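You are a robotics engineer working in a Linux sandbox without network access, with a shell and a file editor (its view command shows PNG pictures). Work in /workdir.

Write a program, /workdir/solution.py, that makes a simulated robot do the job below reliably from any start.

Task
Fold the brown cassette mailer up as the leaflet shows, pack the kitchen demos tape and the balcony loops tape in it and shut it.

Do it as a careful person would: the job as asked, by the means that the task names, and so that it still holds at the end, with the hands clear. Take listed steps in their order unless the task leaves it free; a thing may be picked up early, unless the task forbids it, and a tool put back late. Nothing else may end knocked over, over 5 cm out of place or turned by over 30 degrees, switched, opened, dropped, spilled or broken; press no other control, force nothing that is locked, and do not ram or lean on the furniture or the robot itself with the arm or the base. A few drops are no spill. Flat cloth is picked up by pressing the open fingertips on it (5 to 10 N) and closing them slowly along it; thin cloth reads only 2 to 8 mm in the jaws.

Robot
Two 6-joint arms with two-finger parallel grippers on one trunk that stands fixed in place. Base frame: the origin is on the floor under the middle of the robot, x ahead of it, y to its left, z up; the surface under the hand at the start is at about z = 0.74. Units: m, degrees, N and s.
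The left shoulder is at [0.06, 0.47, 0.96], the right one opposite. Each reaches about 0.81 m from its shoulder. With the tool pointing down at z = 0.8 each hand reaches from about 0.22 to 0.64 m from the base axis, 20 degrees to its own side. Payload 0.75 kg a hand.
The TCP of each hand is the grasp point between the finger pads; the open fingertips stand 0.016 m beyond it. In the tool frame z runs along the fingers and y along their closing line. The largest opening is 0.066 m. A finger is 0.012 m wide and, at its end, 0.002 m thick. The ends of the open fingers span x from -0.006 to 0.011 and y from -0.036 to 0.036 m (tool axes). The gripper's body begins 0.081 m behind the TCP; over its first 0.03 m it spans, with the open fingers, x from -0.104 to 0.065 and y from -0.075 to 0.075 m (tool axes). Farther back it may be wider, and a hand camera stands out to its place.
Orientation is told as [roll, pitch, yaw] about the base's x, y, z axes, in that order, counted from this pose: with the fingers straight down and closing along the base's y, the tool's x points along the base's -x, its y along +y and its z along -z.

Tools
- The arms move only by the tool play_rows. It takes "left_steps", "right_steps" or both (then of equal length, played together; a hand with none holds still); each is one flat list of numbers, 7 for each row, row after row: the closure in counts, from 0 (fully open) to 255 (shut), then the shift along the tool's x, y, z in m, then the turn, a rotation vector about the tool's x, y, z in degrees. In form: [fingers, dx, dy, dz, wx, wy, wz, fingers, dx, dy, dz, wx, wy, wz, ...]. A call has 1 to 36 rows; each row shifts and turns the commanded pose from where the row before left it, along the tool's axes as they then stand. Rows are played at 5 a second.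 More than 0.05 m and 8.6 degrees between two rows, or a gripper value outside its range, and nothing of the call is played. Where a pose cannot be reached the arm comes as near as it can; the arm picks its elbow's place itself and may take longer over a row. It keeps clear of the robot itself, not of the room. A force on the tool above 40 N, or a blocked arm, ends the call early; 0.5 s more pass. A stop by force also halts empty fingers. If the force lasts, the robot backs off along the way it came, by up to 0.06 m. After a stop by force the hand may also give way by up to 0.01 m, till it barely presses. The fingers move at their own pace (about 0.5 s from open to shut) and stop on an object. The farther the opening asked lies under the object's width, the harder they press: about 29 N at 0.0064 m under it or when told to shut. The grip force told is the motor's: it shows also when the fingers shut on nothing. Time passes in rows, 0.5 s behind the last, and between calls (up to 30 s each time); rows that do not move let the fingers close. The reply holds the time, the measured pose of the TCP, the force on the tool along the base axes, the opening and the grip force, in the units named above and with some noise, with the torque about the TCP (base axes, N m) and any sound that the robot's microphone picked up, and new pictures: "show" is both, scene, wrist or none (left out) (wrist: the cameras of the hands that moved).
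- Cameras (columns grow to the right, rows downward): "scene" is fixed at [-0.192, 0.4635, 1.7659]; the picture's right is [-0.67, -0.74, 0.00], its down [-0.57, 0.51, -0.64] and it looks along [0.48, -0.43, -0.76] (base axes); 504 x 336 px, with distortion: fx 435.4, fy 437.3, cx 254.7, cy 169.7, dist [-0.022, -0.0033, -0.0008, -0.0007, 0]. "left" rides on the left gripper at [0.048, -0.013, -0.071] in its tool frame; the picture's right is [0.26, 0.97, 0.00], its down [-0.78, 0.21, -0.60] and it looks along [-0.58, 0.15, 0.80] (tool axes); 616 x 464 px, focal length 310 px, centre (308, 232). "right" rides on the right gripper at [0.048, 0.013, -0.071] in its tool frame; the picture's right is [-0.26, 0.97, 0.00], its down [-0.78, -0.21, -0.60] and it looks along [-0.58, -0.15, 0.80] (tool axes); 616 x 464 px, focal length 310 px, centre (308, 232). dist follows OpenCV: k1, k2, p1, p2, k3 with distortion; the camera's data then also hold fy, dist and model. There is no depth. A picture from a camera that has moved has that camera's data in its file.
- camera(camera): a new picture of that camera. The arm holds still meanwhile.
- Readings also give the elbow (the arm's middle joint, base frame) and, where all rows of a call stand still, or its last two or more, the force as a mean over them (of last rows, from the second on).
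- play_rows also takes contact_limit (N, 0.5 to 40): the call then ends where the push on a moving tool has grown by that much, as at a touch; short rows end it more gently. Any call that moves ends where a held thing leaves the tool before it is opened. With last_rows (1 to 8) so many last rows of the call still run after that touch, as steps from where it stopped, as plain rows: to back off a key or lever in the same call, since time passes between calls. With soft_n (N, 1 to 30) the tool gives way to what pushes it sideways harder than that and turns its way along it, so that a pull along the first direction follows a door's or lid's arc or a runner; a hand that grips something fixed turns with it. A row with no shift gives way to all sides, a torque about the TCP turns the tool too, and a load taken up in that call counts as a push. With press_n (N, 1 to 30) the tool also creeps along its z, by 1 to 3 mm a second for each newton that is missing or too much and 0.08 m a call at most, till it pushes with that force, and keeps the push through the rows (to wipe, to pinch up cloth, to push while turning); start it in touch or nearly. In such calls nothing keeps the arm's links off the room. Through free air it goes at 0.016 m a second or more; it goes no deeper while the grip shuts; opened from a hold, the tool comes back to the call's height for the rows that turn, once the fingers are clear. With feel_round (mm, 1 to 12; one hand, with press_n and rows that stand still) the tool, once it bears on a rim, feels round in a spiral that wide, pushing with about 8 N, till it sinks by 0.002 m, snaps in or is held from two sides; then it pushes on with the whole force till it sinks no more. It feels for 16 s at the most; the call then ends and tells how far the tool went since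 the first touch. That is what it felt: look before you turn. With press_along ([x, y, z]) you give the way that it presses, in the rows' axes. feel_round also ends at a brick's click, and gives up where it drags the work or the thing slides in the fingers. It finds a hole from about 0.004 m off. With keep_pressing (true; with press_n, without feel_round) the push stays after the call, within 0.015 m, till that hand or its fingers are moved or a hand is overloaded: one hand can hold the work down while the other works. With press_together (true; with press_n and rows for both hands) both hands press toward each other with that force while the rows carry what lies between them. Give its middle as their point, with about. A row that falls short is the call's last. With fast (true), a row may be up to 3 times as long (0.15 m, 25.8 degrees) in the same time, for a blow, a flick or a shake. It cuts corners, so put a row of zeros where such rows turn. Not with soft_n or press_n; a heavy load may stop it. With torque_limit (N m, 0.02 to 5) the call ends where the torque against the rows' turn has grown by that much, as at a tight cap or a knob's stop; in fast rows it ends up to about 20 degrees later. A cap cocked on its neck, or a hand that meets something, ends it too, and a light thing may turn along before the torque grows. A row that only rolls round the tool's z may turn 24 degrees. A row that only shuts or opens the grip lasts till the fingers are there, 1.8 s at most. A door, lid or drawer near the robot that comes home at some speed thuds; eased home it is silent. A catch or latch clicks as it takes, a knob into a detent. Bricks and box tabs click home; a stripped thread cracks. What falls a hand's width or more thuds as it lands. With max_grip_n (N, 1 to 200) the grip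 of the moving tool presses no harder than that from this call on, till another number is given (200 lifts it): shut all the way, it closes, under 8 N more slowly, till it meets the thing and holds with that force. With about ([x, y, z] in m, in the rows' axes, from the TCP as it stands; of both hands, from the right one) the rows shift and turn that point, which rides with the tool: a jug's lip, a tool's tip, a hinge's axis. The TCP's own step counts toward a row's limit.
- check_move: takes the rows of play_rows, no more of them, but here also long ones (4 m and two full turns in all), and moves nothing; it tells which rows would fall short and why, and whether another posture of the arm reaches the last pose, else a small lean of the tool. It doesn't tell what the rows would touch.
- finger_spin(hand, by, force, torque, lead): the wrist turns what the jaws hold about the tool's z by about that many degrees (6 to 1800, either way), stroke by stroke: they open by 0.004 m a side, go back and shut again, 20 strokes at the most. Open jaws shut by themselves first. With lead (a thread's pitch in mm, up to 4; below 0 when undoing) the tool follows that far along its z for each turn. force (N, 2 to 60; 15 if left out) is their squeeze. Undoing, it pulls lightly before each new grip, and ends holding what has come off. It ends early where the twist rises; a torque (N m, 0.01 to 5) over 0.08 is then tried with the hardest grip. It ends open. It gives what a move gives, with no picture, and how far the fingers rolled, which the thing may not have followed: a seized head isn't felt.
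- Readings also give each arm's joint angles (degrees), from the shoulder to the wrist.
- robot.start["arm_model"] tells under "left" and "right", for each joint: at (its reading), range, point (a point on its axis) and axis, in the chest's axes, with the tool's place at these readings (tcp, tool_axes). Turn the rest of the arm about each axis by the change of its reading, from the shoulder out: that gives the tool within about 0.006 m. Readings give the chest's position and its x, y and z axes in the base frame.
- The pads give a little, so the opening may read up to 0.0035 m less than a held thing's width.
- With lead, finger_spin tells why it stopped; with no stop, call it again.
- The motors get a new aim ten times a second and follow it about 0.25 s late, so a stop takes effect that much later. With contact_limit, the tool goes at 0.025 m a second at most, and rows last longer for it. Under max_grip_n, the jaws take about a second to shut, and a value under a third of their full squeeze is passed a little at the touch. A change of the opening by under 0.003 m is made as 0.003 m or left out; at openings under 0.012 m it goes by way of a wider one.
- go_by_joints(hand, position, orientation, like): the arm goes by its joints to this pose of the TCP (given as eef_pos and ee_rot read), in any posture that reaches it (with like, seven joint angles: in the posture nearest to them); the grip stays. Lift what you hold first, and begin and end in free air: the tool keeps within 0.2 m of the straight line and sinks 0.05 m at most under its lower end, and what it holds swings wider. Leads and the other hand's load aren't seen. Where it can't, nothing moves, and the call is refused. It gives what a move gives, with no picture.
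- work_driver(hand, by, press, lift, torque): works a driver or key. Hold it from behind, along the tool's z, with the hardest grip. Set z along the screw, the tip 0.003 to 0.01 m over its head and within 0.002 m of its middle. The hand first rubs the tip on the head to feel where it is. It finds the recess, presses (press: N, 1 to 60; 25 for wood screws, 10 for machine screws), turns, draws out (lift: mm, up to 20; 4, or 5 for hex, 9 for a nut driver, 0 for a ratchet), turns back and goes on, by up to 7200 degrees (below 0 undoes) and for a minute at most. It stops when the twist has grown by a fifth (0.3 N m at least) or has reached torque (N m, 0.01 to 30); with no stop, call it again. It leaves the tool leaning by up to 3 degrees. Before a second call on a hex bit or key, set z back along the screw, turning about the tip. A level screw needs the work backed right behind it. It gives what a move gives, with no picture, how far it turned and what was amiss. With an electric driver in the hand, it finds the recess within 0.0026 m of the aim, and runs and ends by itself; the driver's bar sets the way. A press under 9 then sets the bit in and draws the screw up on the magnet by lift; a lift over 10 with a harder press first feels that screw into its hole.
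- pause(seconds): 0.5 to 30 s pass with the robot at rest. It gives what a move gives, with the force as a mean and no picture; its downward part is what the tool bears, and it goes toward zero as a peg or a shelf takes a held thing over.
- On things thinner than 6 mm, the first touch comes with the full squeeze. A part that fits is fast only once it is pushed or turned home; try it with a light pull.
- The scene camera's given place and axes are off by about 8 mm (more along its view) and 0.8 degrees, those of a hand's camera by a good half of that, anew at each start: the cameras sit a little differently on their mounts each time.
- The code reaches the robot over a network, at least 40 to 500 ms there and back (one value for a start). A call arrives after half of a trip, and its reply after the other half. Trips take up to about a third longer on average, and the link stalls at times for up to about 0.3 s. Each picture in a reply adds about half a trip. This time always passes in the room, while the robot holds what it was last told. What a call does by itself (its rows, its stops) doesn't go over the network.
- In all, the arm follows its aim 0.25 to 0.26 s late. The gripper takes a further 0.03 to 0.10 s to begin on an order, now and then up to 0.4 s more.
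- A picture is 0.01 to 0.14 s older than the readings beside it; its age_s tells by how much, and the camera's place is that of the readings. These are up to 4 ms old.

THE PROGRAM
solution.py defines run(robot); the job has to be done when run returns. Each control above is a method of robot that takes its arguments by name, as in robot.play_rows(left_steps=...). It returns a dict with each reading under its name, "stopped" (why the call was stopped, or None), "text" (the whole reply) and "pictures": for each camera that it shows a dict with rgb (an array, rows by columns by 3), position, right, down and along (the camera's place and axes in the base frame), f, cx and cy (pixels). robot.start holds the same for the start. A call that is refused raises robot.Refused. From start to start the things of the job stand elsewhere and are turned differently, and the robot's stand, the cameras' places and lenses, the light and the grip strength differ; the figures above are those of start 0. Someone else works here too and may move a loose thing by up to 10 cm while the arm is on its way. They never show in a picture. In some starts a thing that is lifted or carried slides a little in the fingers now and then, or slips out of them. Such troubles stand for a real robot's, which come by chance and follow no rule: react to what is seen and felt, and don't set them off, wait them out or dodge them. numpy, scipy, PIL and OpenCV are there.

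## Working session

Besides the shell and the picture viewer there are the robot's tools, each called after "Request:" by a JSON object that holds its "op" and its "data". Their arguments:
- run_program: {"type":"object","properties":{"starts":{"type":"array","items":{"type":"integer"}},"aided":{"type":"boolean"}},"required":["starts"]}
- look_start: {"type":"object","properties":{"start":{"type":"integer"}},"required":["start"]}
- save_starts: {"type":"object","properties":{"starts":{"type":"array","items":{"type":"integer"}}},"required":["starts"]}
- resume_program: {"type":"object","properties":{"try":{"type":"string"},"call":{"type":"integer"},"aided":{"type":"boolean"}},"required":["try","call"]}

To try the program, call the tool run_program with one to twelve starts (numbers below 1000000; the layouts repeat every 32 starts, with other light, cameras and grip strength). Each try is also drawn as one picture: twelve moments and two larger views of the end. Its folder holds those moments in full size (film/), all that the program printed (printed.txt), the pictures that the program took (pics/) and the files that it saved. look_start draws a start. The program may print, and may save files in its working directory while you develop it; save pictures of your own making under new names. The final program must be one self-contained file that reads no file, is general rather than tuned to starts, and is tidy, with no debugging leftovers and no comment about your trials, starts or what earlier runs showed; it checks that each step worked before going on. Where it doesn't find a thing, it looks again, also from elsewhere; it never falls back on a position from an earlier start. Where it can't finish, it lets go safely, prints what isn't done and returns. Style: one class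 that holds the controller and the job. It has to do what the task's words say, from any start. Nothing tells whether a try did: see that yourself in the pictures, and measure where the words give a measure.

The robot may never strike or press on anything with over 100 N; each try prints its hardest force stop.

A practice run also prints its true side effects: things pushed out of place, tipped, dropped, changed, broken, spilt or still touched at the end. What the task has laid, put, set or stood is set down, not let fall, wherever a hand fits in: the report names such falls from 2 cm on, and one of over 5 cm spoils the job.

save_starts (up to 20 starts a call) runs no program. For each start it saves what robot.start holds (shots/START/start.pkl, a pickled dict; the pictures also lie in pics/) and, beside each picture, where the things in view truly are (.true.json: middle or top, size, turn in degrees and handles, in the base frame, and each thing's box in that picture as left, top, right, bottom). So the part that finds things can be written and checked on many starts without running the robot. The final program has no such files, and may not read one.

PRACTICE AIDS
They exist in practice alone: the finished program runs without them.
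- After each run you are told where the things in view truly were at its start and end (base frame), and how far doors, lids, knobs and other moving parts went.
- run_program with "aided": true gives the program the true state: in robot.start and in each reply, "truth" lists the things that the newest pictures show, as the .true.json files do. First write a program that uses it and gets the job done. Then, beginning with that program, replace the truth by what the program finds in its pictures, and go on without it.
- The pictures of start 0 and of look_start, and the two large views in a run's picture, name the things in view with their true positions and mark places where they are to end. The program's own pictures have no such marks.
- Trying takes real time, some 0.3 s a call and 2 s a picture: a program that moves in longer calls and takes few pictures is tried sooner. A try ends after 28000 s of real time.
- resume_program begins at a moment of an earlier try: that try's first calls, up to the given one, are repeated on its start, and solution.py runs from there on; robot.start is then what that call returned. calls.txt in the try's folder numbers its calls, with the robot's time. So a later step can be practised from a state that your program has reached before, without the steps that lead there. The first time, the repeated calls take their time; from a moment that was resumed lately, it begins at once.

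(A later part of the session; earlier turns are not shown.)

```bash
cd /workdir && wc -l src/*.py prog.py && cat dv.sh build.sh && cat dev/hook.py && cat dev/x1.py dev/x2.py
```

```text
   469 src/a_geo.py
    20 src/a_plan.py
   314 src/b_ctl.py
   586 src/c_job.py
  1389 prog.py
  2778 total
#!/bin/bash
# dv.sh RESUME LOOKS UNTIL
./build.sh; (cat prog.py dev/hook.py; echo "RESUME=${1:-None};LOOKS=${2:-999};UNTIL='${3}'"; [ -n "$4" ] && cat $4) > solution.py; python3 -c "import solution"
#!/bin/bash
cat src/a_geo.py src/a_plan.py src/b_ctl.py src/c_job.py > prog.py


# ================= development hook
import pickle, time
np.set_printoptions(precision=1, suppress=True, linewidth=200)
NAMES={'front wall':'front','back wall':'back','lid':'lid','tuck flap':'flap',**{f'{s} {n}':f'{s} {k}' for s in SIGN for n,k in(('front ear','front ear'),('back ear','back ear'),('outer wall','outer'),('wall top','top'),('inner wall','inner'),('lid wing','wing'))}}
def short(n): return ''.join(w[0] for w in n.split()) if ' ' in n else n[:2]
class Stop(Exception): pass
class Dev(MailerPacker):
    def __init__(s,robot):
        s.n=0;s.seen=[];s.truth={};s.skip=0;s.looks=0
        if RESUME:
            s.__dict__.update(pickle.load(open(f'/workdir/runs/{RESUME[0]}/s{RESUME[1]}.pkl','rb')));s.robot=robot;s.reply={**s.reply,**robot.start};s.skip=1;s.looks=0
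        else: super().__init__(robot)
    def call(s,tool,**a):
        s.n+=1;super().call(tool,**a)
        if s.reply.get('stopped'): print(' ',s.n,'STOP',s.reply['stopped'][:80])
        if s.reply.get('heard'): print(' ',s.n,'heard',s.reply['heard'])
        for t in s.reply.get('truth',[]): s.truth[t['name']]=t
    def view(s,h,picture=None):
        v=super().view(h,picture);p=picture or s.reply['pictures'][h]
        s.seen.append(dict(n=s.n,hand=h,joints=v.joints,opening=v.opening,focal=v.focal,centre=v.centre,camera=v.camera,png=cv2.imencode('.png',p['rgb'])[1]));return v
    def mark(s):
        pickle.dump({k:({x:y for x,y in v.items() if x!='pictures'} if k=='reply' else v) for k,v in s.__dict__.items() if k not in('robot','seen','views')},open(f's{s.n}.pkl','wb'))
    def true_state(s):
        m=s.truth.get('brown cassette mailer')
        return (place(1000*m['centre'][0],1000*m['centre'][1],m['yaw']+90) if m else None),{NAMES[n[22:]]:t['now'] for n,t in s.truth.items() if n[22:] in NAMES}
    def calibrate(s):
        if not RESUME: super().calibrate()
    def adjust(s,views):
        prior=pickle.dumps((s.box,s.arms));t=time.process_time();ok=super().adjust(views)
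        pickle.dump((prior,s.seen[-len(views):],s.true_state()),open(f'cal{s.n}.pkl','wb'))
        print(s.n,'CAL',ok,'good',[sum(hasattr(v,'seen') and v.hand==h for v in views) for h in SIGN],'cpu %.0f'%(time.process_time()-t),*[np.degrees(a.zero) for a in s.arms.values()]);return ok
    def locate(s,views,changed):
        t=time.process_time();fit=super().locate(views,changed);s.fit=(fit.quality,fit.hits,time.process_time()-t)
        pickle.dump((s.box,dict(s.angles),changed,s.seen[-len(views):],s.true_state(),list(s.packed)),open(f'look{s.n}.pkl','wb'));return fit
    def look(s,changed=()):
        if s.skip:
            s.skip=0;s.views=[s.view(h) for h in SIGN];return
        s.truth={};super().look(changed);B,A=s.true_state()
        print(f"{s.n} t{s.reply['clock']:.0f} box {s.box[0,3]:.0f},{s.box[1,3]:.0f},{yaw_of(s.box):.0f}",'' if B is None else f'e{twist(inv(B)@s.box)[[0,1,5]]}',f'q{s.fit[0]:.2f} c{s.fit[2]:.0f}',
              ' '.join(f"{short(k)}={v:.0f}"+(f"/{A[k]:.0f}" if k in A else '') for k,v in s.angles.items() if k in changed or 'outer' in str(changed) and k.startswith(changed[0][:4]) and k[-3:] in('top','ner') or abs(v-A.get(k,v))>5))
        s.mark();s.looks+=1
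        if s.looks>=LOOKS: raise Stop
    def find_tape(s,name):
        k=len(s.seen);s.truth={};T=super().find_tape(name);t=s.truth.get(name);pickle.dump((name,s.seen[k:],t),open(f'tape{s.n}.pkl','wb'))
        print(' ',s.n,name,T[:2,3],'%.1f'%yaw_of(T),t and (t['centre'],t['yaw']+90));return T
    def centre_tape(s,name,offset,top):
        t=s.truth.get(name);B=s.true_state()[0];print('  centre',offset,t and ((inv(B)@[*np.array(t['centre'])*1000,1])[:3],t['yaw']-yaw_of(B),t['tilt']),colour_patch(s.views,TAPES[name],s.box@shift(z=top),(52,76),TAPE[::2])[1]);super().centre_tape(name,offset,top)
        t=s.truth.get(name)
    def pack_tape(s,name):
        if s.packed: s.where(s.packed[-1])
        super().pack_tape(name)
    def crease_flap(s): s.where(s.packed[-1]);super().crease_flap()
    def where(s,name):
        t=s.truth.get(name);B=s.true_state()[0];top=3+17*len(s.packed);P,e=colour_patch(s.views,TAPES[name],s.box@shift(z=top),(52,76),TAPE[::2]);print('  lies',P[:2,3],'%.0f'%yaw_of(P),e,t and B is not None and (inv(B)@[*np.array(t['centre'])*1000,1])[:3])
    def held_up(s,h):
        d=super().held_up(h);print('  held up %.1f'%d);return d
    def succeeds(s,*a):
        ok=super().succeeds(*a);s.bad=getattr(s,'bad',0)+(not ok)
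        if s.bad>3 or s.attempt>5: s.look(a[1] if len(a)>1 else ());raise Stop
        return ok
    def attain(s,done,step,changed):
        if UNTIL and getattr(step,'func',step).__name__==UNTIL: raise Stop
        super().attain(done,step,changed)
def run(robot):
    import contextlib
    with open('log.txt','w',buffering=1) as f,contextlib.redirect_stdout(f):
        try: Dev(robot).run()
        except Stop: print('stopped by hook')
    L=open('log.txt').read().splitlines();print(sum('Setback' in l for l in L),'setbacks;',L[-1][:100])

WATCH=('left outer','left top','left inner','left back ear','left front ear','back','front');HAND='left';FROM=0
_call=Dev.call
def call(s,tool,**a):
    import inspect
    names=[f.function for f in inspect.stack(0)]
    on=tool=='play_rows' and 'look' not in names and any(k in names for k in STEPS)
    if on: a['show']='both';s.truth={}
    _call(s,tool,**a)
    if on:
        B,A=s.true_state();w=[n for n in names if n not in('call','play','track','move','approach','attain','succeeds','run')][0]
        print(s.n,w,'w%.1f'%s.width(HAND),'tip',s.tip(HAND,s.joints(HAND))[:3,3],'err',(s.tip(HAND,s.joints(HAND))-s.goal(HAND))[:3,3],'F',np.round(s.reply[HAND+'_wrist_force']),
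              '' if B is None else twist(inv(s.box)@B)[[0,1,5]],' '.join(f'{short(k)}={A[k]:.0f}' for k in WATCH if k in A))
Dev.call=call

_play=Dev.play
def play(s,paths,**o):
    import inspect
    names=[f.function for f in inspect.stack(0)];n=len(next(iter(paths.values())))
    if 'close_side' in names and n>6:
        for i in range(0,n,4): _play(s,{h:p[i:i+4] for h,p in paths.items()},**o)
    else: _play(s,paths,**o)
Dev.play=play
_cs=Dev.close_side
def roll_over(s,h,*t):
    if t[0]==165: raise Stop
    MailerPacker.roll_over(s,h,*t)
Dev.roll_over=roll_over
```

```bash
cd /workdir && cat src/b_ctl.py
```

```text
class MailerPacker:
    """The controller of both arms, and the job."""

    def __init__(self, robot):
        self.robot = robot
        self.reply = robot.start
        self.box = np.eye(4)
        self.angles = dict.fromkeys(PANELS, 0.)
        self.packed = []
        self.views = []
        self.attempt = 0
        self.arms = {}
        for h in SIGN:
            picture = robot.start["pictures"][h]
            u, _, v = np.linalg.svd(np.c_[picture["right"], picture["down"], picture["along"]])
            self.arms[h] = SimpleNamespace(
                base=np.eye(4), zero=np.zeros(6), tool=np.eye(4),
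                mount=inv(self.reading(h)) @ pose(1000 * np.array(picture["position"]), u @ v),
                goal=self.joints(h), command=self.reading(h), drifted=True, opening=OPEN,
                way=np.zeros(6), bias=np.zeros(6), wrench=np.zeros(6))

    # ------------------------------------------------------------ moving

    def call(self, tool, **arguments):
        try:
            self.reply = getattr(self.robot, tool)(**arguments)
        except self.robot.Refused as refusal:
            raise Setback(f"the robot refused a move: {refusal}") from refusal

    def reading(self, h):
        axes = Rotation.from_euler("xyz", self.reply[f"{h}_ee_rot"], degrees=True).as_matrix()
        return pose(1000 * np.array(self.reply[f"{h}_eef_pos"]), axes) @ DOWN

    def joints(self, h):
        return inverse(h, self.reading(h), np.radians(np.delete(self.reply[f"{h}_joint angles"], 2)))

    def width(self, h):
        return 1000 * self.reply[f"{h}_width"]

    def tcp(self, h, q):
        """Where the TCP truly is at these joint readings, in the robot's frame."""
        arm = self.arms[h]
        return arm.base @ forward(h, q + arm.zero) @ arm.tool

    def tip(self, h, q):
        return inv(self.box) @ self.tcp(h, q) @ TIP

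    def goal(self, h):
        return self.tip(h, self.arms[h].goal)

    def solve(self, h, T, near=None, flipped=False):
        arm = self.arms[h]
        return inverse(h, inv(arm.base) @ self.box @ T @ inv(arm.tool @ TIP), near, flipped) - arm.zero

    def command(self, h, q):
        """Make q the arm's goal and return the TCP pose that has to be commanded for it."""
        arm = self.arms[h]
        arm.way = np.clip(arm.way + (q - arm.goal) / np.radians(.08), -1, 1)
        arm.goal = q
        arm.command = forward(h, q + lead(h, q, arm.way, arm.wrench) + arm.bias)
        return arm.command

    def play(self, paths, **options):
        """Play equally long lists of (pose, opening), one for each moving hand."""
        solved = {}
        for h, path in paths.items():
            q, solved[h] = self.arms[h].goal, []
            for T, _ in path:
                q = self.solve(h, T, q)
                if not in_range(q):
                    raise Setback(f"the {h} arm would pass a joint's limit")
                solved[h].append(q)
        rows, source = {h: [] for h in paths}, []
        for i in range(len(path)):
            legs = {h: (self.arms[h].command, self.command(h, solved[h][i])) for h in paths}
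            count = max(steps_between(A, B, 45, 8.3) for A, B in legs.values())
            source += [i] * count
            for h, (A, B) in legs.items():
                self.arms[h].opening = opening = paths[h][i][1]
                for k in range(count):
                    step = twist(inv(between(A, B, k / count)) @ between(A, B, (k + 1) / count))
                    rows[h].append([np.clip(255 * (1 - opening / OPEN), 0, 255), *step[:3] / 1000, *step[3:]])
        for first in range(0, len(source), 36):
            self.call("play_rows", **{f"{h}_steps": np.ravel(rows[h][first:first + 36]).tolist() for h in paths},
                      **options)
            stop = self.reply["stopped"] or next((key for key in self.reply if "out of reach" in key), None)
            if stop:
                held = {h: [(self.goal(h), arm.opening)] * len(path) for h, arm in self.arms.items()}
                self.take_stock()
                if "left the tool" not in stop:
                    raise Setback(stop)
                row = min(first + int(re.search(r"in row (\d+)", stop).group(1)), len(source) - 1)
                return self.play({h: rest[source[row]:] for h, rest in {**held, **paths}.items()}, **options)

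    def take_stock(self):
        """A stop has reset the commands of both arms to where they then were."""
        for h, arm in self.arms.items():
            arm.goal, arm.drifted = self.joints(h), True
            arm.command = forward(h, arm.goal + lead(h, arm.goal, np.zeros(6), np.zeros(6)) / 2)

    def track(self, keys, step=25, angle=6, hold=0, **options):
        """Move the hands together in straight legs through their lists of (pose, opening)."""
        paths = {h: [(self.goal(h), self.arms[h].opening)] for h in keys}
        for leg in zip(*keys.values()):
            count = max(steps_between(paths[h][-1][0], T, step, angle) for h, (T, _) in zip(keys, leg))
            for h, (T, opening) in zip(keys, leg):
                start, was = paths[h][-1]
                paths[h] += [(between(start, T, k / count), was + (opening - was) * k / count)
                             for k in range(1, count + 1)]
        self.play({h: path[1:] + path[-1:] * hold for h, path in paths.items()}, **options)

    def move(self, h, *poses, opening=None, **options):
        """Move one hand through poses; with none, it stays where it is."""
        if opening is not None:
            self.arms[h].opening = opening
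        self.track({h: [(T, self.arms[h].opening) for T in poses or [self.goal(h)]]}, **options)

    def swing(self, h, T, opening=None, flipped=False, angle=7):
        """Move a hand through free air by its joints."""
        arm = self.arms[h]
        arm.bias = np.zeros(6)
        arm.opening = arm.opening if opening is None else opening
        q = self.solve(h, T, flipped=flipped)
        if flipped or arm.goal[4] < 0 or arm.drifted:
            command = self.command(h, q)
            self.call("go_by_joints", hand=h, position=(command[:3, 3] / 1000).tolist(),
                      orientation=Rotation.from_matrix((command @ DOWN)[:3, :3]).as_euler("xyz", degrees=True).tolist(),
                      like=np.insert(np.degrees(q), 2, 0).tolist())
            arm.drifted = False
            if self.reply["stopped"]:
                self.take_stock()
                raise Setback(self.reply["stopped"])
        count = int(np.degrees(abs(q - arm.goal)).max() / 12) + 1
        while True:
            poses = [self.tip(h, between_joints) for between_joints in np.linspace(arm.goal, q, count + 1)]
            if all(steps_between(A, B, 35, angle) == 1 for A, B in zip(poses, poses[1:])):
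                return self.play({h: [(T, arm.opening) for T in poses[1:]]})
            count += 1

    def settle(self, h):
        """Correct the command until the hand stands within a millimetre of its goal."""
        arm = self.arms[h]
        for _ in range(4):
            q = self.joints(h)
            if norm((self.goal(h) - self.tip(h, q))[:3, 3]) < 1:
                return
            error = arm.goal - q
            arm.bias += np.where(np.sign(error) * arm.way > .9, .8, .4) * error
            arm.way = np.where(abs(error) > np.radians(.1), np.sign(error), arm.way)
            self.move(h, hold=1)

    def approach(self, h, *poses, **options):
        self.move(h, *poses, hold=1, **options)
        self.settle(h)

    def press(self, h, down, finger=0, fore=0):
        """From the next move on, push with these forces (N), through one fingertip or both."""
        arm = self.arms[h]
        force = self.box[:3, :3] @ [-fore, 0, -down]
        lever = self.tcp(h, arm.goal)[:3, :3] @ (TIP[:3, 3] + [0, 34 * finger, 0])
        arm.wrench = np.r_[force, np.cross(lever, force)]

    def held_up(self, h):
        """How far above its goal the hand has come to rest."""
        return (self.tip(h, self.joints(h)) - self.goal(h))[2, 3]

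    def check_grip(self, h, what, least, most):
        if not least <= self.width(h) <= most:
            raise Setback(f"the {h} hand does not hold {what}: it is {self.width(h):.1f} mm open")

    def let_go(self):
        """Open both hands where they are and draw them out along their fingers."""
        for h in SIGN:
            self.press(h, 0)
            start, opening = self.goal(h), min(max(self.width(h) + 14, 22), OPEN)
            if start[2, 3] < 220:
                for T in (start, back(start, 45), shift(0, 20 * SIGN[h], 40) @ back(start, 70)):
                    with suppress(Setback):
                        self.move(h, T, opening=opening, step=15, hold=2, max_grip_n=200)

    # ------------------------------------------------------------ seeing

    def view(self, h, picture=None):
        if picture is None:
            self.move(h, hold=1, show="wrist")
            picture = self.reply["pictures"][h]
        view = SimpleNamespace(hand=h, joints=self.joints(h), opening=self.width(h), focal=picture["f"],
                               centre=np.array([picture["cx"], picture["cy"]]))
        view.camera = self.tcp(h, view.joints) @ self.arms[h].mount
        read_colours(view, picture["rgb"])
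        return view

    def go_to_lookout(self, h):
        """Bring a hand to its own side of the mailer, high up, with its camera on it."""
        x, y = self.box[:2, 3]
        point = (np.clip(x - 10, 290, 400), y + 135) if h == "left" else (np.clip(x - 10, 290, 330), min(y - 135, 0))
        self.swing(h, inv(self.box) @ aim(h, (*point, TABLE + 255), -90, 0, 20), OPEN)

    def search_box(self, views, angles):
        """The mailer's rough place anywhere on the table."""
        bodies = solids(np.eye(4), angles)

        def score(x):
            return overlap(views, "card", [body @ place(*x).T for body in bodies])

        grid = [(x, y, yaw) for x in range(230, 500, 35) for y in range(-110, 340, 35) for yaw in range(-48, 49, 16)]
        found = [climb(score, x, (16, 16, 8)) for x in sorted(grid, key=score)[-4:]]
        return place(*max(found, key=lambda item: item[1])[0])

    def fit_box(self, views, box, changed):
        """Fit the mailer's place and angles, from a place near by and for any angle of the changed creases."""
        angles = dict(self.angles)
        for _ in range(2):
            bodies = solids(np.eye(4), angles)
            x, _ = climb(lambda x: overlap(views, "card", [body @ place(*x).T for body in bodies]),
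                         (*box[:2, 3], yaw_of(box)), (8, 8, 4), 3)
            box = place(*x)
            for name in changed:
                angles.update(max(states(name), key=lambda state: overlap(views, "card", solids(box, angles | state))
                                  - .3 * abs(state[name] - self.angles[name])))
        slack = {name: 3 for name in PANELS if angles[name]} | dict.fromkeys(changed, 12)
        if angles["lid"] == 90:
            del slack["lid"]  # A shut lid has no edge of its own in the silhouette.
        return fit_outline(views, box, angles, (20, 20, 10), (1.2, 1.2, 1.2, .25, .25, .25), slack, (9, 5, 3))

    def locate(self, views, changed):
        self.views = views
        fit = self.fit_box(views, self.box, changed)
        if fit.quality < .7:
            fit = max(fit, self.fit_box(views, self.search_box(views, self.angles), changed), key=lambda f: f.quality)
        return fit

    def look(self, changed=()):
        """Measure the mailer's place and angles with both hand cameras."""
        for h in sorted(SIGN, key=lambda h: self.goal(h)[2, 3]):
            self.go_to_lookout(h)
        fit = self.locate([self.view(h) for h in SIGN], changed)
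        if fit.quality < .5 or norm((fit.box - self.box)[:3, 3]) > 40:
            self.box = fit.box
            for h in SIGN:
                self.go_to_lookout(h)
                self.move(h, shift(-15, 25 * SIGN[h], 15) @ self.goal(h), hold=1)
            fit = self.locate([self.view(h) for h in SIGN], changed)
        if fit.quality < .4:
            raise Setback("the mailer is not to be seen")
        self.box, self.angles = fit.box, fit.angles

    def survey(self, h):
        """Pictures of the flat blank from many postures of one arm."""
        self.swing(OTHER[h], inv(self.box) @ aim(OTHER[h], (300, -400 * SIGN[h], 1010)))
        views, heights = [], (130, 170, 120, 190, 150)
        for i, (yaw, fore, out) in enumerate(SURVEY):
            T = aim(h, (0, 0, 0), yaw, fore, out)
            gaze, height = T[:3, :3] @ [-.33, .15 * SIGN[h], 1], heights[i % len(heights)]
            target = (self.box @ [25, 35 * SIGN[h], 0, 1])[:3]
            camera = target + gaze / gaze[2] * (height + 85)
            T[:3, 3] = camera - T[:3, :3] @ (self.arms[h].mount - TIP)[:3, 3]
            T[0, 3] = np.clip(T[0, 3], 280, 460)
            try:
                q = self.solve(h, inv(self.box) @ T)
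            except Setback:
                continue
            if in_range(q, 8) and q[4] > .35 and q[2] > .55 and len(views) < 10:
                self.swing(h, inv(self.box) @ T, (OPEN, 50, OPEN, 35, OPEN, 20)[len(views) % 6])
                views.append(self.view(h))
        return views

    def calibrate(self):
        """Find each arm's joint errors and its camera's mount, with the flat blank as the target."""
        self.box = self.search_box([self.view(h, self.robot.start["pictures"][h]) for h in SIGN], self.angles)
        for _ in range(3):
            for h in SIGN:
                self.go_to_lookout(h)
            self.box = self.search_box([self.view(h) for h in SIGN], self.angles)
            views = self.survey("left") + self.survey("right")
            if self.adjust(views):
                return
        raise Setback("the cameras could not be calibrated on the blank")

    def adjust(self, views):
        """Fit both arms and the blank's place to the views; tell whether they agree."""
        for h, arm in self.arms.items():
            arm.mount = fit_mount([view for view in views if view.hand == h], arm.mount)
        bodies, good = solids(np.eye(4), self.angles), []
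        for view in views:
            view.camera = self.tcp(view.hand, view.joints) @ self.arms[view.hand].mount
            x, _ = climb(lambda x: overlap([view], "card", [body @ place(*x).T for body in bodies]),
                         (*self.box[:2, 3], yaw_of(self.box)), (16, 16, 6))
            fit = fit_outline([view], place(*x), self.angles, [1e-3] * 3, (30, 30, 30, 6, 6, 6), {}, (16, 8, 4, 3))
            if fit.quality > .6 and fit.hits > 80:
                view.seen = inv(fit.box) @ fit.cameras[0]
                spread = 2.25 * inv(fit.information[3:, 3:]) + np.diag([.3] * 3 + [.06] * 3) ** 2
                view.weight = np.linalg.cholesky(inv(spread)).T
                good.append(view)
        slack, rough = np.r_[np.tile([3] * 6 + [3] * 3 + [.17] * 3 + [2, 2, 1], 2), 50, 50, 20], self.box

        def apply(x):
            x = x * slack
            for arm, part in zip(self.arms.values(), (x[:15], x[15:30])):
                arm.zero, arm.tool, arm.base = np.radians(part[:6]), from_twist(part[6:12]), shift(*part[12:])
            self.box = rough @ shift(*x[30:32]) @ turn(z=x[32])

        def residuals(x):
            apply(x)
            return np.concatenate([view.weight @ twist(inv(self.box @ view.seen) @ self.tcp(view.hand, view.joints)
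                                                       @ self.arms[view.hand].mount) for view in good] + [x])

        if min(sum(view.hand == h for view in good) for h in SIGN) < 5:
            return False
        result = least_squares(residuals, np.zeros(33), loss="soft_l1", f_scale=2)
        agree = np.sqrt(np.mean(result.fun[:-33] ** 2)) < 2.5
        apply(result.x * agree)
        return agree
```

```bash
cd /workdir && cat src/a_plan.py && sed -n 1,330p src/c_job.py
```

```text
# ---------------------------------------------------------------- the plan

TRIES = 10
# Places of the mailer (x, y, yaw in the robot's frame) at which the hands reach the work of each stage.
BACK_STATION = (312, 215, 0)
FRONT_STATION = (415, 225, -14)
EAR_STATION = (345, 195, -6)
RIGHT_STATION = (338, 125, -5)
BOX_STATION = (360, 112, -10)
# Postures of a hand as (yaw, fore, out): for the calibration views, and at the start and end of a sweep.
SURVEY = [(15, 0, 0), (0, 20, 25), (-25, -15, 30), (-45, 10, -10), (-70, 20, 15), (-90, -15, 10), (-110, 5, 35),
          (-135, -10, -5), (-160, 15, 20), (-180, -15, 15), (-150, 0, 40), (-100, 15, 30), (-60, 0, 35), (-10, 5, 40)]
EAR_POSTURES = {"left front ear": ((30, -10, 35), (0, 8, 41)), "left back ear": ((-70, 0, 48), (-5, 22, 43)),
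                "right front ear": ((-52, 6, 22), (-100, -2, 44)), "right back ear": ((-55, 30, 24), (-16, 25, 33))}
WING_POSTURES = {"left": {0: (60, -28, 50), 140: (56, 17, 62), 172: (56, 33, 62)},
                 "right": {0: (-89, -29, 43), 140: (-57, 7, 60), 168: (-57, 17, 60)}}
# While rolling a side: the finger's x, and the courses of the hand's out, fore and yaw.
SIDE_POSTURES = {"left": (-12, (30, 15, 10), (-10, -3), (50, 0)), "right": (-6, (48, 25, 13), (-3, 7), (52, 0))}


    # ------------------------------------------------------------ the flat blank and the long walls

    def offset_from(self, station):
        """How far the mailer is from a place: the distance, with 2 mm counted for each degree."""
        error = twist(inv(place(*station)) @ self.box)
        return np.hypot(norm(error[:2]), 2 * error[5])

    def drag(self, x, y):
        """Slide the mailer to a place under the left fingertips, first of all away from the tapes."""
        h, start = "left", self.box
        T = aim(h, (30, 45, 3.5), -90, -8, 15) if self.angles["back"] < 20 else aim(h, (-25, 70, 3.5), -90, 5, 15)
        self.swing(h, up(T, 90), 0)
        self.approach(h, up(T, 5))
        self.move(h, T, step=2)
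        self.press(h, 11)
        self.move(h, hold=1)
        course = [place(*point, yaw_of(start)) for point in ((start[0, 3], (start[1, 3] + y) / 2), (x, y))]
        self.move(h, *[inv(start) @ box @ T for box in course], step=7, hold=1)
        self.box = course[-1]
        self.press(h, 0)
        self.move(h, up(T, 6), up(T, 90))

    def lift_ear(self, wall):
        """Pin the wall under one fingertip and curl its left ear up with the other, so that it can be gripped."""
        h, ear, length = "left", f"left {wall} ear", 46.8
        rest = max(self.angles[ear], 0)
        top, squeeze = (34, 6) if rest < 6 else (60, 7)
        inset = 64 - length * cos(rest)

        def pinned(tilt, z, opening=OPEN):
            return by_finger(shift(76 if wall == "back" else -76, 80 - inset, z) @ turn(x=tilt) @ DOWN, opening, -1)

        rise, run = length * sin(top), inset + length * cos(top)
        span = np.hypot(rise, run)
        tilt = np.degrees(np.arctan2(rise, run) - np.arcsin(.6 * length * sin(rest) / span))
        self.swing(h, pinned(-1.7, 70), OPEN)
        self.approach(h, pinned(-1.7, 6))
        self.move(h, pinned(-1.7, 2.5), step=2)
        self.press(h, 25, -1)
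        self.move(h, hold=1)
        self.move(h, opening=span - 4, hold=2, max_grip_n=squeeze)
        self.move(h, *[pinned(a, 2.5, 64 + (span - 64) * (a / tilt) ** 2)
                       for a in np.linspace(2, tilt, int(tilt / 4) + 1)], hold=1)
        self.press(h, 0)
        self.move(h, pinned(tilt, 5, span))
        self.move(h, pinned(tilt, 5) @ shift(y=2), opening=OPEN, hold=1, max_grip_n=200)
        self.angles[ear] = max(rest, .6 * (top - 14))
        self.move(h, back(self.goal(h), 30), up(back(self.goal(h), 30), 70))

    def carry(self, station, *hands):
        """Carry the mailer to a place, just clear of the table, with the hands that are on it."""
        way = inv(self.box) @ place(*station)
        self.track({h: [(move @ self.goal(h), self.arms[h].opening) for move in (shift(z=4), up(way, 4), way)]
                    for h in hands}, step=12, angle=3, hold=1)
        self.box = place(*station)

    def take_ear(self, wall, grip, height, flipped=False):
        """Take a wall's left ear as it stands, and bring it into this grip."""
        h = "left"
        T = pose(spot(f"left {wall} ear", self.angles, 76 if wall == "back" else -76, 106, 3.5), grip[:3, :3])
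        self.swing(h, up(back(T, 35), height), 28, flipped)
        self.approach(h, back(T, 35))
        self.move(h, T, step=8, hold=1)
        self.move(h, *[between(T, grip, t) for t in (.01, .2, .5, 1)], opening=0, hold=1)
        self.check_grip(h, "the ear", 1, 5)

    def leave_ear(self, height):
        T = back(self.goal("left"), 30)
        self.move("left", opening=24, hold=2)
        self.move("left", back(self.goal("left"), 15), up(T, 50), up(T, height))

    def fold_wall(self, wall, station, next_station):
        """Bend the back or front wall well past upright by its left ear, then carry the mailer on by it."""
        h, ear, now = "left", f"left {wall} ear", self.angles[wall]
        x, heading, ear_angles = (76, 239, (54, 37, -5, -22)) if wall == "back" else (-76, -43, (56, 35, 0, -20))

        def grip(angle, ear_angle=None):
            ear_angle = np.interp(angle, (0, 45, 90, 130), ear_angles) if ear_angle is None else ear_angle
            return clamp(ear, {wall: angle, ear: ear_angle}, x, 106, heading, -1)

        if now < 20 and norm(self.box[:2, 3] - station[:2]) > 35:
            return self.drag(*station[:2])
        if now < 20 and self.angles[ear] < 20:
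            return self.lift_ear(wall)
        if now < 20 and self.offset_from(station) > 22:
            self.take_ear(wall, clamp(ear, {ear: 50}, x, 106, -90 - max(yaw_of(self.box), 0) / 2, -1), 80)
            self.carry(station, h)
            self.angles[ear] = 30
            return self.leave_ear(80)
        self.take_ear(wall, grip(now), 130 if wall == "back" else 80, flipped=wall == "back")
        self.move(h, *[grip(a) for a in (5, 20, 45, 60, 75, 90, 110, 120, 134) if a > now], angle=4)
        self.angles.update({wall: 79, ear: 0})
        self.check_grip(h, "the ear", 1, 5)
        self.call("pause", seconds=30)
        self.move(h, grip(110), grip(90), grip(82, 0), angle=5)
        self.carry(next_station, h)
        self.leave_ear(170)

    # ------------------------------------------------------------ ears and sides

    def front_grip(self, h, angle=88):
        y, lean, face = (27, 29, -1) if h == "left" else (19, 36, 1)
        return clamp("front", {"front": angle}, -76, SIGN[h] * y, -SIGN[h] * lean, SIGN[h] * face)

    def hold_front(self, h, station):
        """Take the front wall, set it upright and hold the mailer down by it at the given place."""
        T = self.front_grip(h, self.angles["front"])
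        self.swing(h, up(back(T, 60), 40), 30)
        self.approach(h, back(T, 45))
        self.move(h, T, step=12, hold=1)
        self.move(h, opening=0, hold=2)
        self.check_grip(h, "the front wall", 1, 5)
        if self.offset_from(station) > 15:
            self.carry(station, h)
        self.move(h, self.front_grip(h), angle=3)
        self.angles["front"] = 88
        self.press(h, 8)
        self.move(h, hold=1)

    def release_front(self, h):
        T = self.front_grip(h, 80)
        self.press(h, 0)
        self.move(h, T, angle=3)
        self.angles["front"] = 80
        self.move(h, opening=25, hold=2)
        self.move(h, back(T, 50), up(back(T, 70), 80))

    def sweep_ear(self, h, wall):
        """Push an ear round with the closed fingertips, far enough for it to stay square."""
        ear, wall_angle = f"{h} {wall} ear", self.angles[wall]
        first, last = np.array(EAR_POSTURES[ear])

        def behind(angle, gap=5):
            point = spot(ear, {wall: wall_angle, ear: angle}, 84.5 if wall == "back" else -84.5, 117 * SIGN[h], -gap)
            return aim(h, point, *first + (last - first) * np.clip(angle / 146, 0, 1))

        now = min(self.angles[ear], 60)
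        self.swing(h, up(back(behind(now, 22), 70), 30), 0)
        self.move(h, back(behind(now, 22), 50), behind(now, 22), step=15, hold=1)
        self.move(h, *[behind(a) for a in (now, 15, 30, 50, 70, 90, 110, 125, 146) if a >= now], step=8, hold=1)
        self.angles[ear] = 82
        self.call("pause", seconds=30)
        self.move(h, *[behind(a) for a in (125, 105, 85, 70)], step=8)
        self.move(h, back(behind(65), 40), up(back(behind(65), 80), 40))

    def ears_in(self, h):
        return min(self.angles[f"{h} {wall} ear"] for wall in ("front", "back")) > 68

    def fold_ears(self, h):
        self.stand_by(h)
        self.hold_front(OTHER[h], EAR_STATION)
        for wall in ("front", "back"):
            if self.angles[f"{h} {wall} ear"] <= 68:
                self.sweep_ear(h, wall)
        self.stand_by(h)
        self.release_front(OTHER[h])

    def stand_by(self, h):
        self.swing(h, inv(self.box) @ aim(h, (330, self.box[1, 3] + 260 if h == "left" else -250, 1000)))

    def under_side(self, h, total, opening=0, lean=0, gap=0):
        """The pose in which one finger bears on a side's last panel when its creases add up to total."""
        x, outs, fores, yaws = SIDE_POSTURES[h]
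        progress = np.interp(total, (0, 75, 138, 207), (0, .3, .7, 1))
        out = np.interp(total, (0, 75, 138, 180, 207, 240, 270), (*outs, outs[-1], 10, 3, 0)) + lean
        slant = np.clip(112 - out - total, 0, 90)
        y = 203 - np.interp(total, (80, 138, 180, 240, 270), (26, 18, 14, 13, 1)) * cos(slant)
        gap += 1 + 26 * sin(slant) + min(3, .3 * slant)
        point = spot(f"{h} inner", side_angles(h, total), x, SIGN[h] * y, -gap)
        T = aim(h, point, 180 + np.interp(progress, (0, 1), yaws), np.interp(progress, (0, 1), fores), out)
        return by_finger(T, opening, SIGN[h])

    def scoop_side(self, h, grip, tilt):
        """Tip the mailer up by the other hand's grip, get under the side, and set the mailer down again."""
        holder, s = OTHER[h], SIGN[h]
        now = np.clip(self.angles[f"{h} outer"], 0, 60)

        def tipped(k):
            return turn(x=s * tilt * k, about=(0, -83.3 * s, 0))

        self.press(holder, 0)
        self.move(holder, *[tipped(k) @ grip for k in (.25, .5, .75, 1)], step=10, angle=3)
        T = tipped(1) @ self.under_side(h, now, 0, tilt + now, 6)
        self.swing(h, shift(0, 40 * s, 78) @ T, 0)
        self.move(h, shift(0, 40 * s, 18) @ T, T, step=15, hold=1)
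        self.press(holder, 9)
        shares = np.linspace(1, 0, 7)
        self.track({holder: [(tipped(k) @ grip, 0) for k in shares],
                    h: [(tipped(k) @ self.under_side(h, 75 + (now - 75) * k, 0, (tilt + now) * k), 0)
                        for k in shares]}, step=8, angle=4)
        self.angles.update(side_angles(h, 75))

    def raise_right_side(self):
        """Lift the right side, bring the mailer within the right hand's reach, and crease the side to stay half up."""
        h = "right"
        self.stand_by(h)
        if self.angles["right outer"] < 42:
            self.hold_front("left", EAR_STATION)
            self.scoop_side(h, self.front_grip("left"), 25)
            self.press("left", 0)
            self.carry(RIGHT_STATION, "left", h)
            self.press("left", 10)
            self.move("left", hold=1)
            self.move(h, *[self.under_side(h, total) for total in (95, 115, 138, 160)], step=6, angle=4, hold=2)
            self.call("pause", seconds=20)
            self.move(h, *[self.under_side(h, total) for total in (138, 115, 95, 75)],
                      self.under_side(h, 75, gap=8), step=10, angle=4)
            self.angles.update({"right outer": 51, "right top": 30, "right inner": 2})
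            self.move(h, up(back(self.goal(h), 40), 40))
            self.stand_by(h)
        else:
            self.hold_front("left", RIGHT_STATION)
        self.release_front("left")

    def square_walls(self):
        """Press the left hand's fingertips on both left ears and draw the front and back wall upright by them."""
        h = "left"

        def on_ears(k):
            angles = {wall: self.angles[wall] + k * (91 - self.angles[wall]) for wall in WALLS_UP}
            angles.update({"left front ear": 82, "left back ear": 80})
            a, b = spot("left front ear", angles, -97, 119, 1.5), spot("left back ear", angles, 97, 119, 1.5)
            return aim(h, (a + b) / 2, 90, 0, 50) @ shift(8.4, 0, 10), b[0] - a[0] - 12

        T, opening = on_ears(0)
        self.swing(h, up(back(T, 40), 50), opening)
        self.approach(h, up(T, 10))
        self.move(h, T, step=4)
        self.press(h, 8)
        self.move(h, hold=1, max_grip_n=10)
        self.track({h: [on_ears(k / 6) for k in range(1, 7)]}, step=8, angle=4, hold=3)
        self.angles.update(WALLS_UP)

    def reach_side(self, h):
        """Bring the closed fingers behind a side that already stands half up."""
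        T = self.under_side(h, 75, gap=12)
        self.swing(h, up(back(T, 40), 40), 0)
        self.move(h, back(T, 40), T, step=15)

    def roll_over(self, h, *totals):
        openings = np.interp(totals, (95, 115, 138, 160, 180, 195, 207, 240), (0, 20, 50, 60, 62, 57, 50, 34))
        self.track({h: [(self.under_side(h, total, w), w) for total, w in zip(totals, openings)]},
                   step=5, angle=4, hold=1)

    def close_side(self, h):
        """Roll the inner wall down, squeeze it to the outer one and push its tabs into their slots."""
        s = SIGN[h]

        def astride(opening, z):
            T = self.under_side(h, 270, 10)
            T[1:3, 3] = s * (84.8 - opening / 2), z
            return T

        for _ in range(3):
            self.roll_over(h, 195, 207, 218, 228, 238)
            self.press(h, 10, s)
            self.track({h: [(astride(35, 12), 35), (astride(35, 3.5), 35)]}, step=3, angle=4, hold=2)
            self.press(h, 0)
            self.track({h: [(astride(w, 4), w) for w in (34, 29, 24, 20, 16, 12, 8, 4)] + [(astride(6, 4), 0)]},
                       step=8, angle=4, hold=3)
            if self.width(h) < 12:
                break
            self.track({h: [(astride(30, 6), 30), (astride(OPEN, 12), OPEN), (astride(OPEN, 45), OPEN),
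                            (shift(z=-5) @ self.under_side(h, 165, OPEN, 10) @ shift(y=8 * s), OPEN)]}, step=8, angle=4)
            self.roll_over(h, 165, 180)
        self.check_grip(h, "the side wall", 7, 12)
        self.angles.update({**side_angles(h, 270), f"{h} front ear": 90, f"{h} back ear": 90})
        self.move(h, astride(10, 4), opening=16, hold=2)
        self.move(h, astride(10, 18))
        self.move(h, opening=0, hold=6, max_grip_n=11)
        self.press(h, 26)
        self.move(h, astride(10, 4), step=3, hold=3)
        self.press(h, 0)
        self.move(h, opening=22, hold=3, max_grip_n=200)
        self.move(h, astride(10, 90))

    def seat_side(self, h):
        """Press on the top of a side wall, so that its tabs are fully home."""
        T, aside = aim(h, (-15, 77.5 * SIGN[h], 62), 90, 10), shift(-40, 50 * SIGN[h], 40)
        self.move(h, aside @ self.goal(h), opening=0)
        self.swing(h, aside @ T)
        self.approach(h, up(T, 8))
        self.move(h, T, step=3)
        self.press(h, 24)
        self.move(h, hold=3)
        self.press(h, 0)
        self.move(h, up(T, 15), aside @ T)

    def side_done(self, h):
        return self.angles[f"{h} outer"] > 82 and self.angles[f"{h} top"] > 70

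    def fold_right_side(self):
        h = "right"
        if self.angles["right outer"] < 42 or self.offset_from(RIGHT_STATION) > 20:
            return self.raise_right_side()
        self.stand_by(h)
        self.square_walls()
        self.reach_side(h)
        self.roll_over(h, 75, 95, 115, 138, 160, 180)
        self.close_side(h)
        self.press("left", 0)
        self.move("left", up(self.goal("left"), 15), up(back(self.goal("left"), 50), 50), max_grip_n=200)
        self.seat_side(h)

    def hold_side(self, station):
        """Take the finished right wall in the right hand, and the mailer by it to the given place."""
        h = "right"
        T = aim(h, (-5, -80, 38), 0, 35)
        self.swing(h, shift(-20, -100, 80) @ T, 35)
        self.approach(h, up(T, 35))
        self.move(h, T, step=12)
        self.move(h, opening=0, hold=2)
        self.check_grip(h, "the side wall", 7, 12)
        if self.offset_from(station) > 10:
            self.carry(station, h)
        return T

    def release_side(self):
        T = back(self.goal("right"), 45)
        self.press("right", 0)
        self.move("right", opening=30, hold=1)
        self.move("right", T, shift(0, -70, 20) @ T)

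    def fold_left_side(self):
        h = "left"
        self.stand_by(h)
        grip = self.hold_side(BOX_STATION)
        self.press("right", 8)
        self.move("right", hold=1)
        if self.angles["left outer"] < 42:
```

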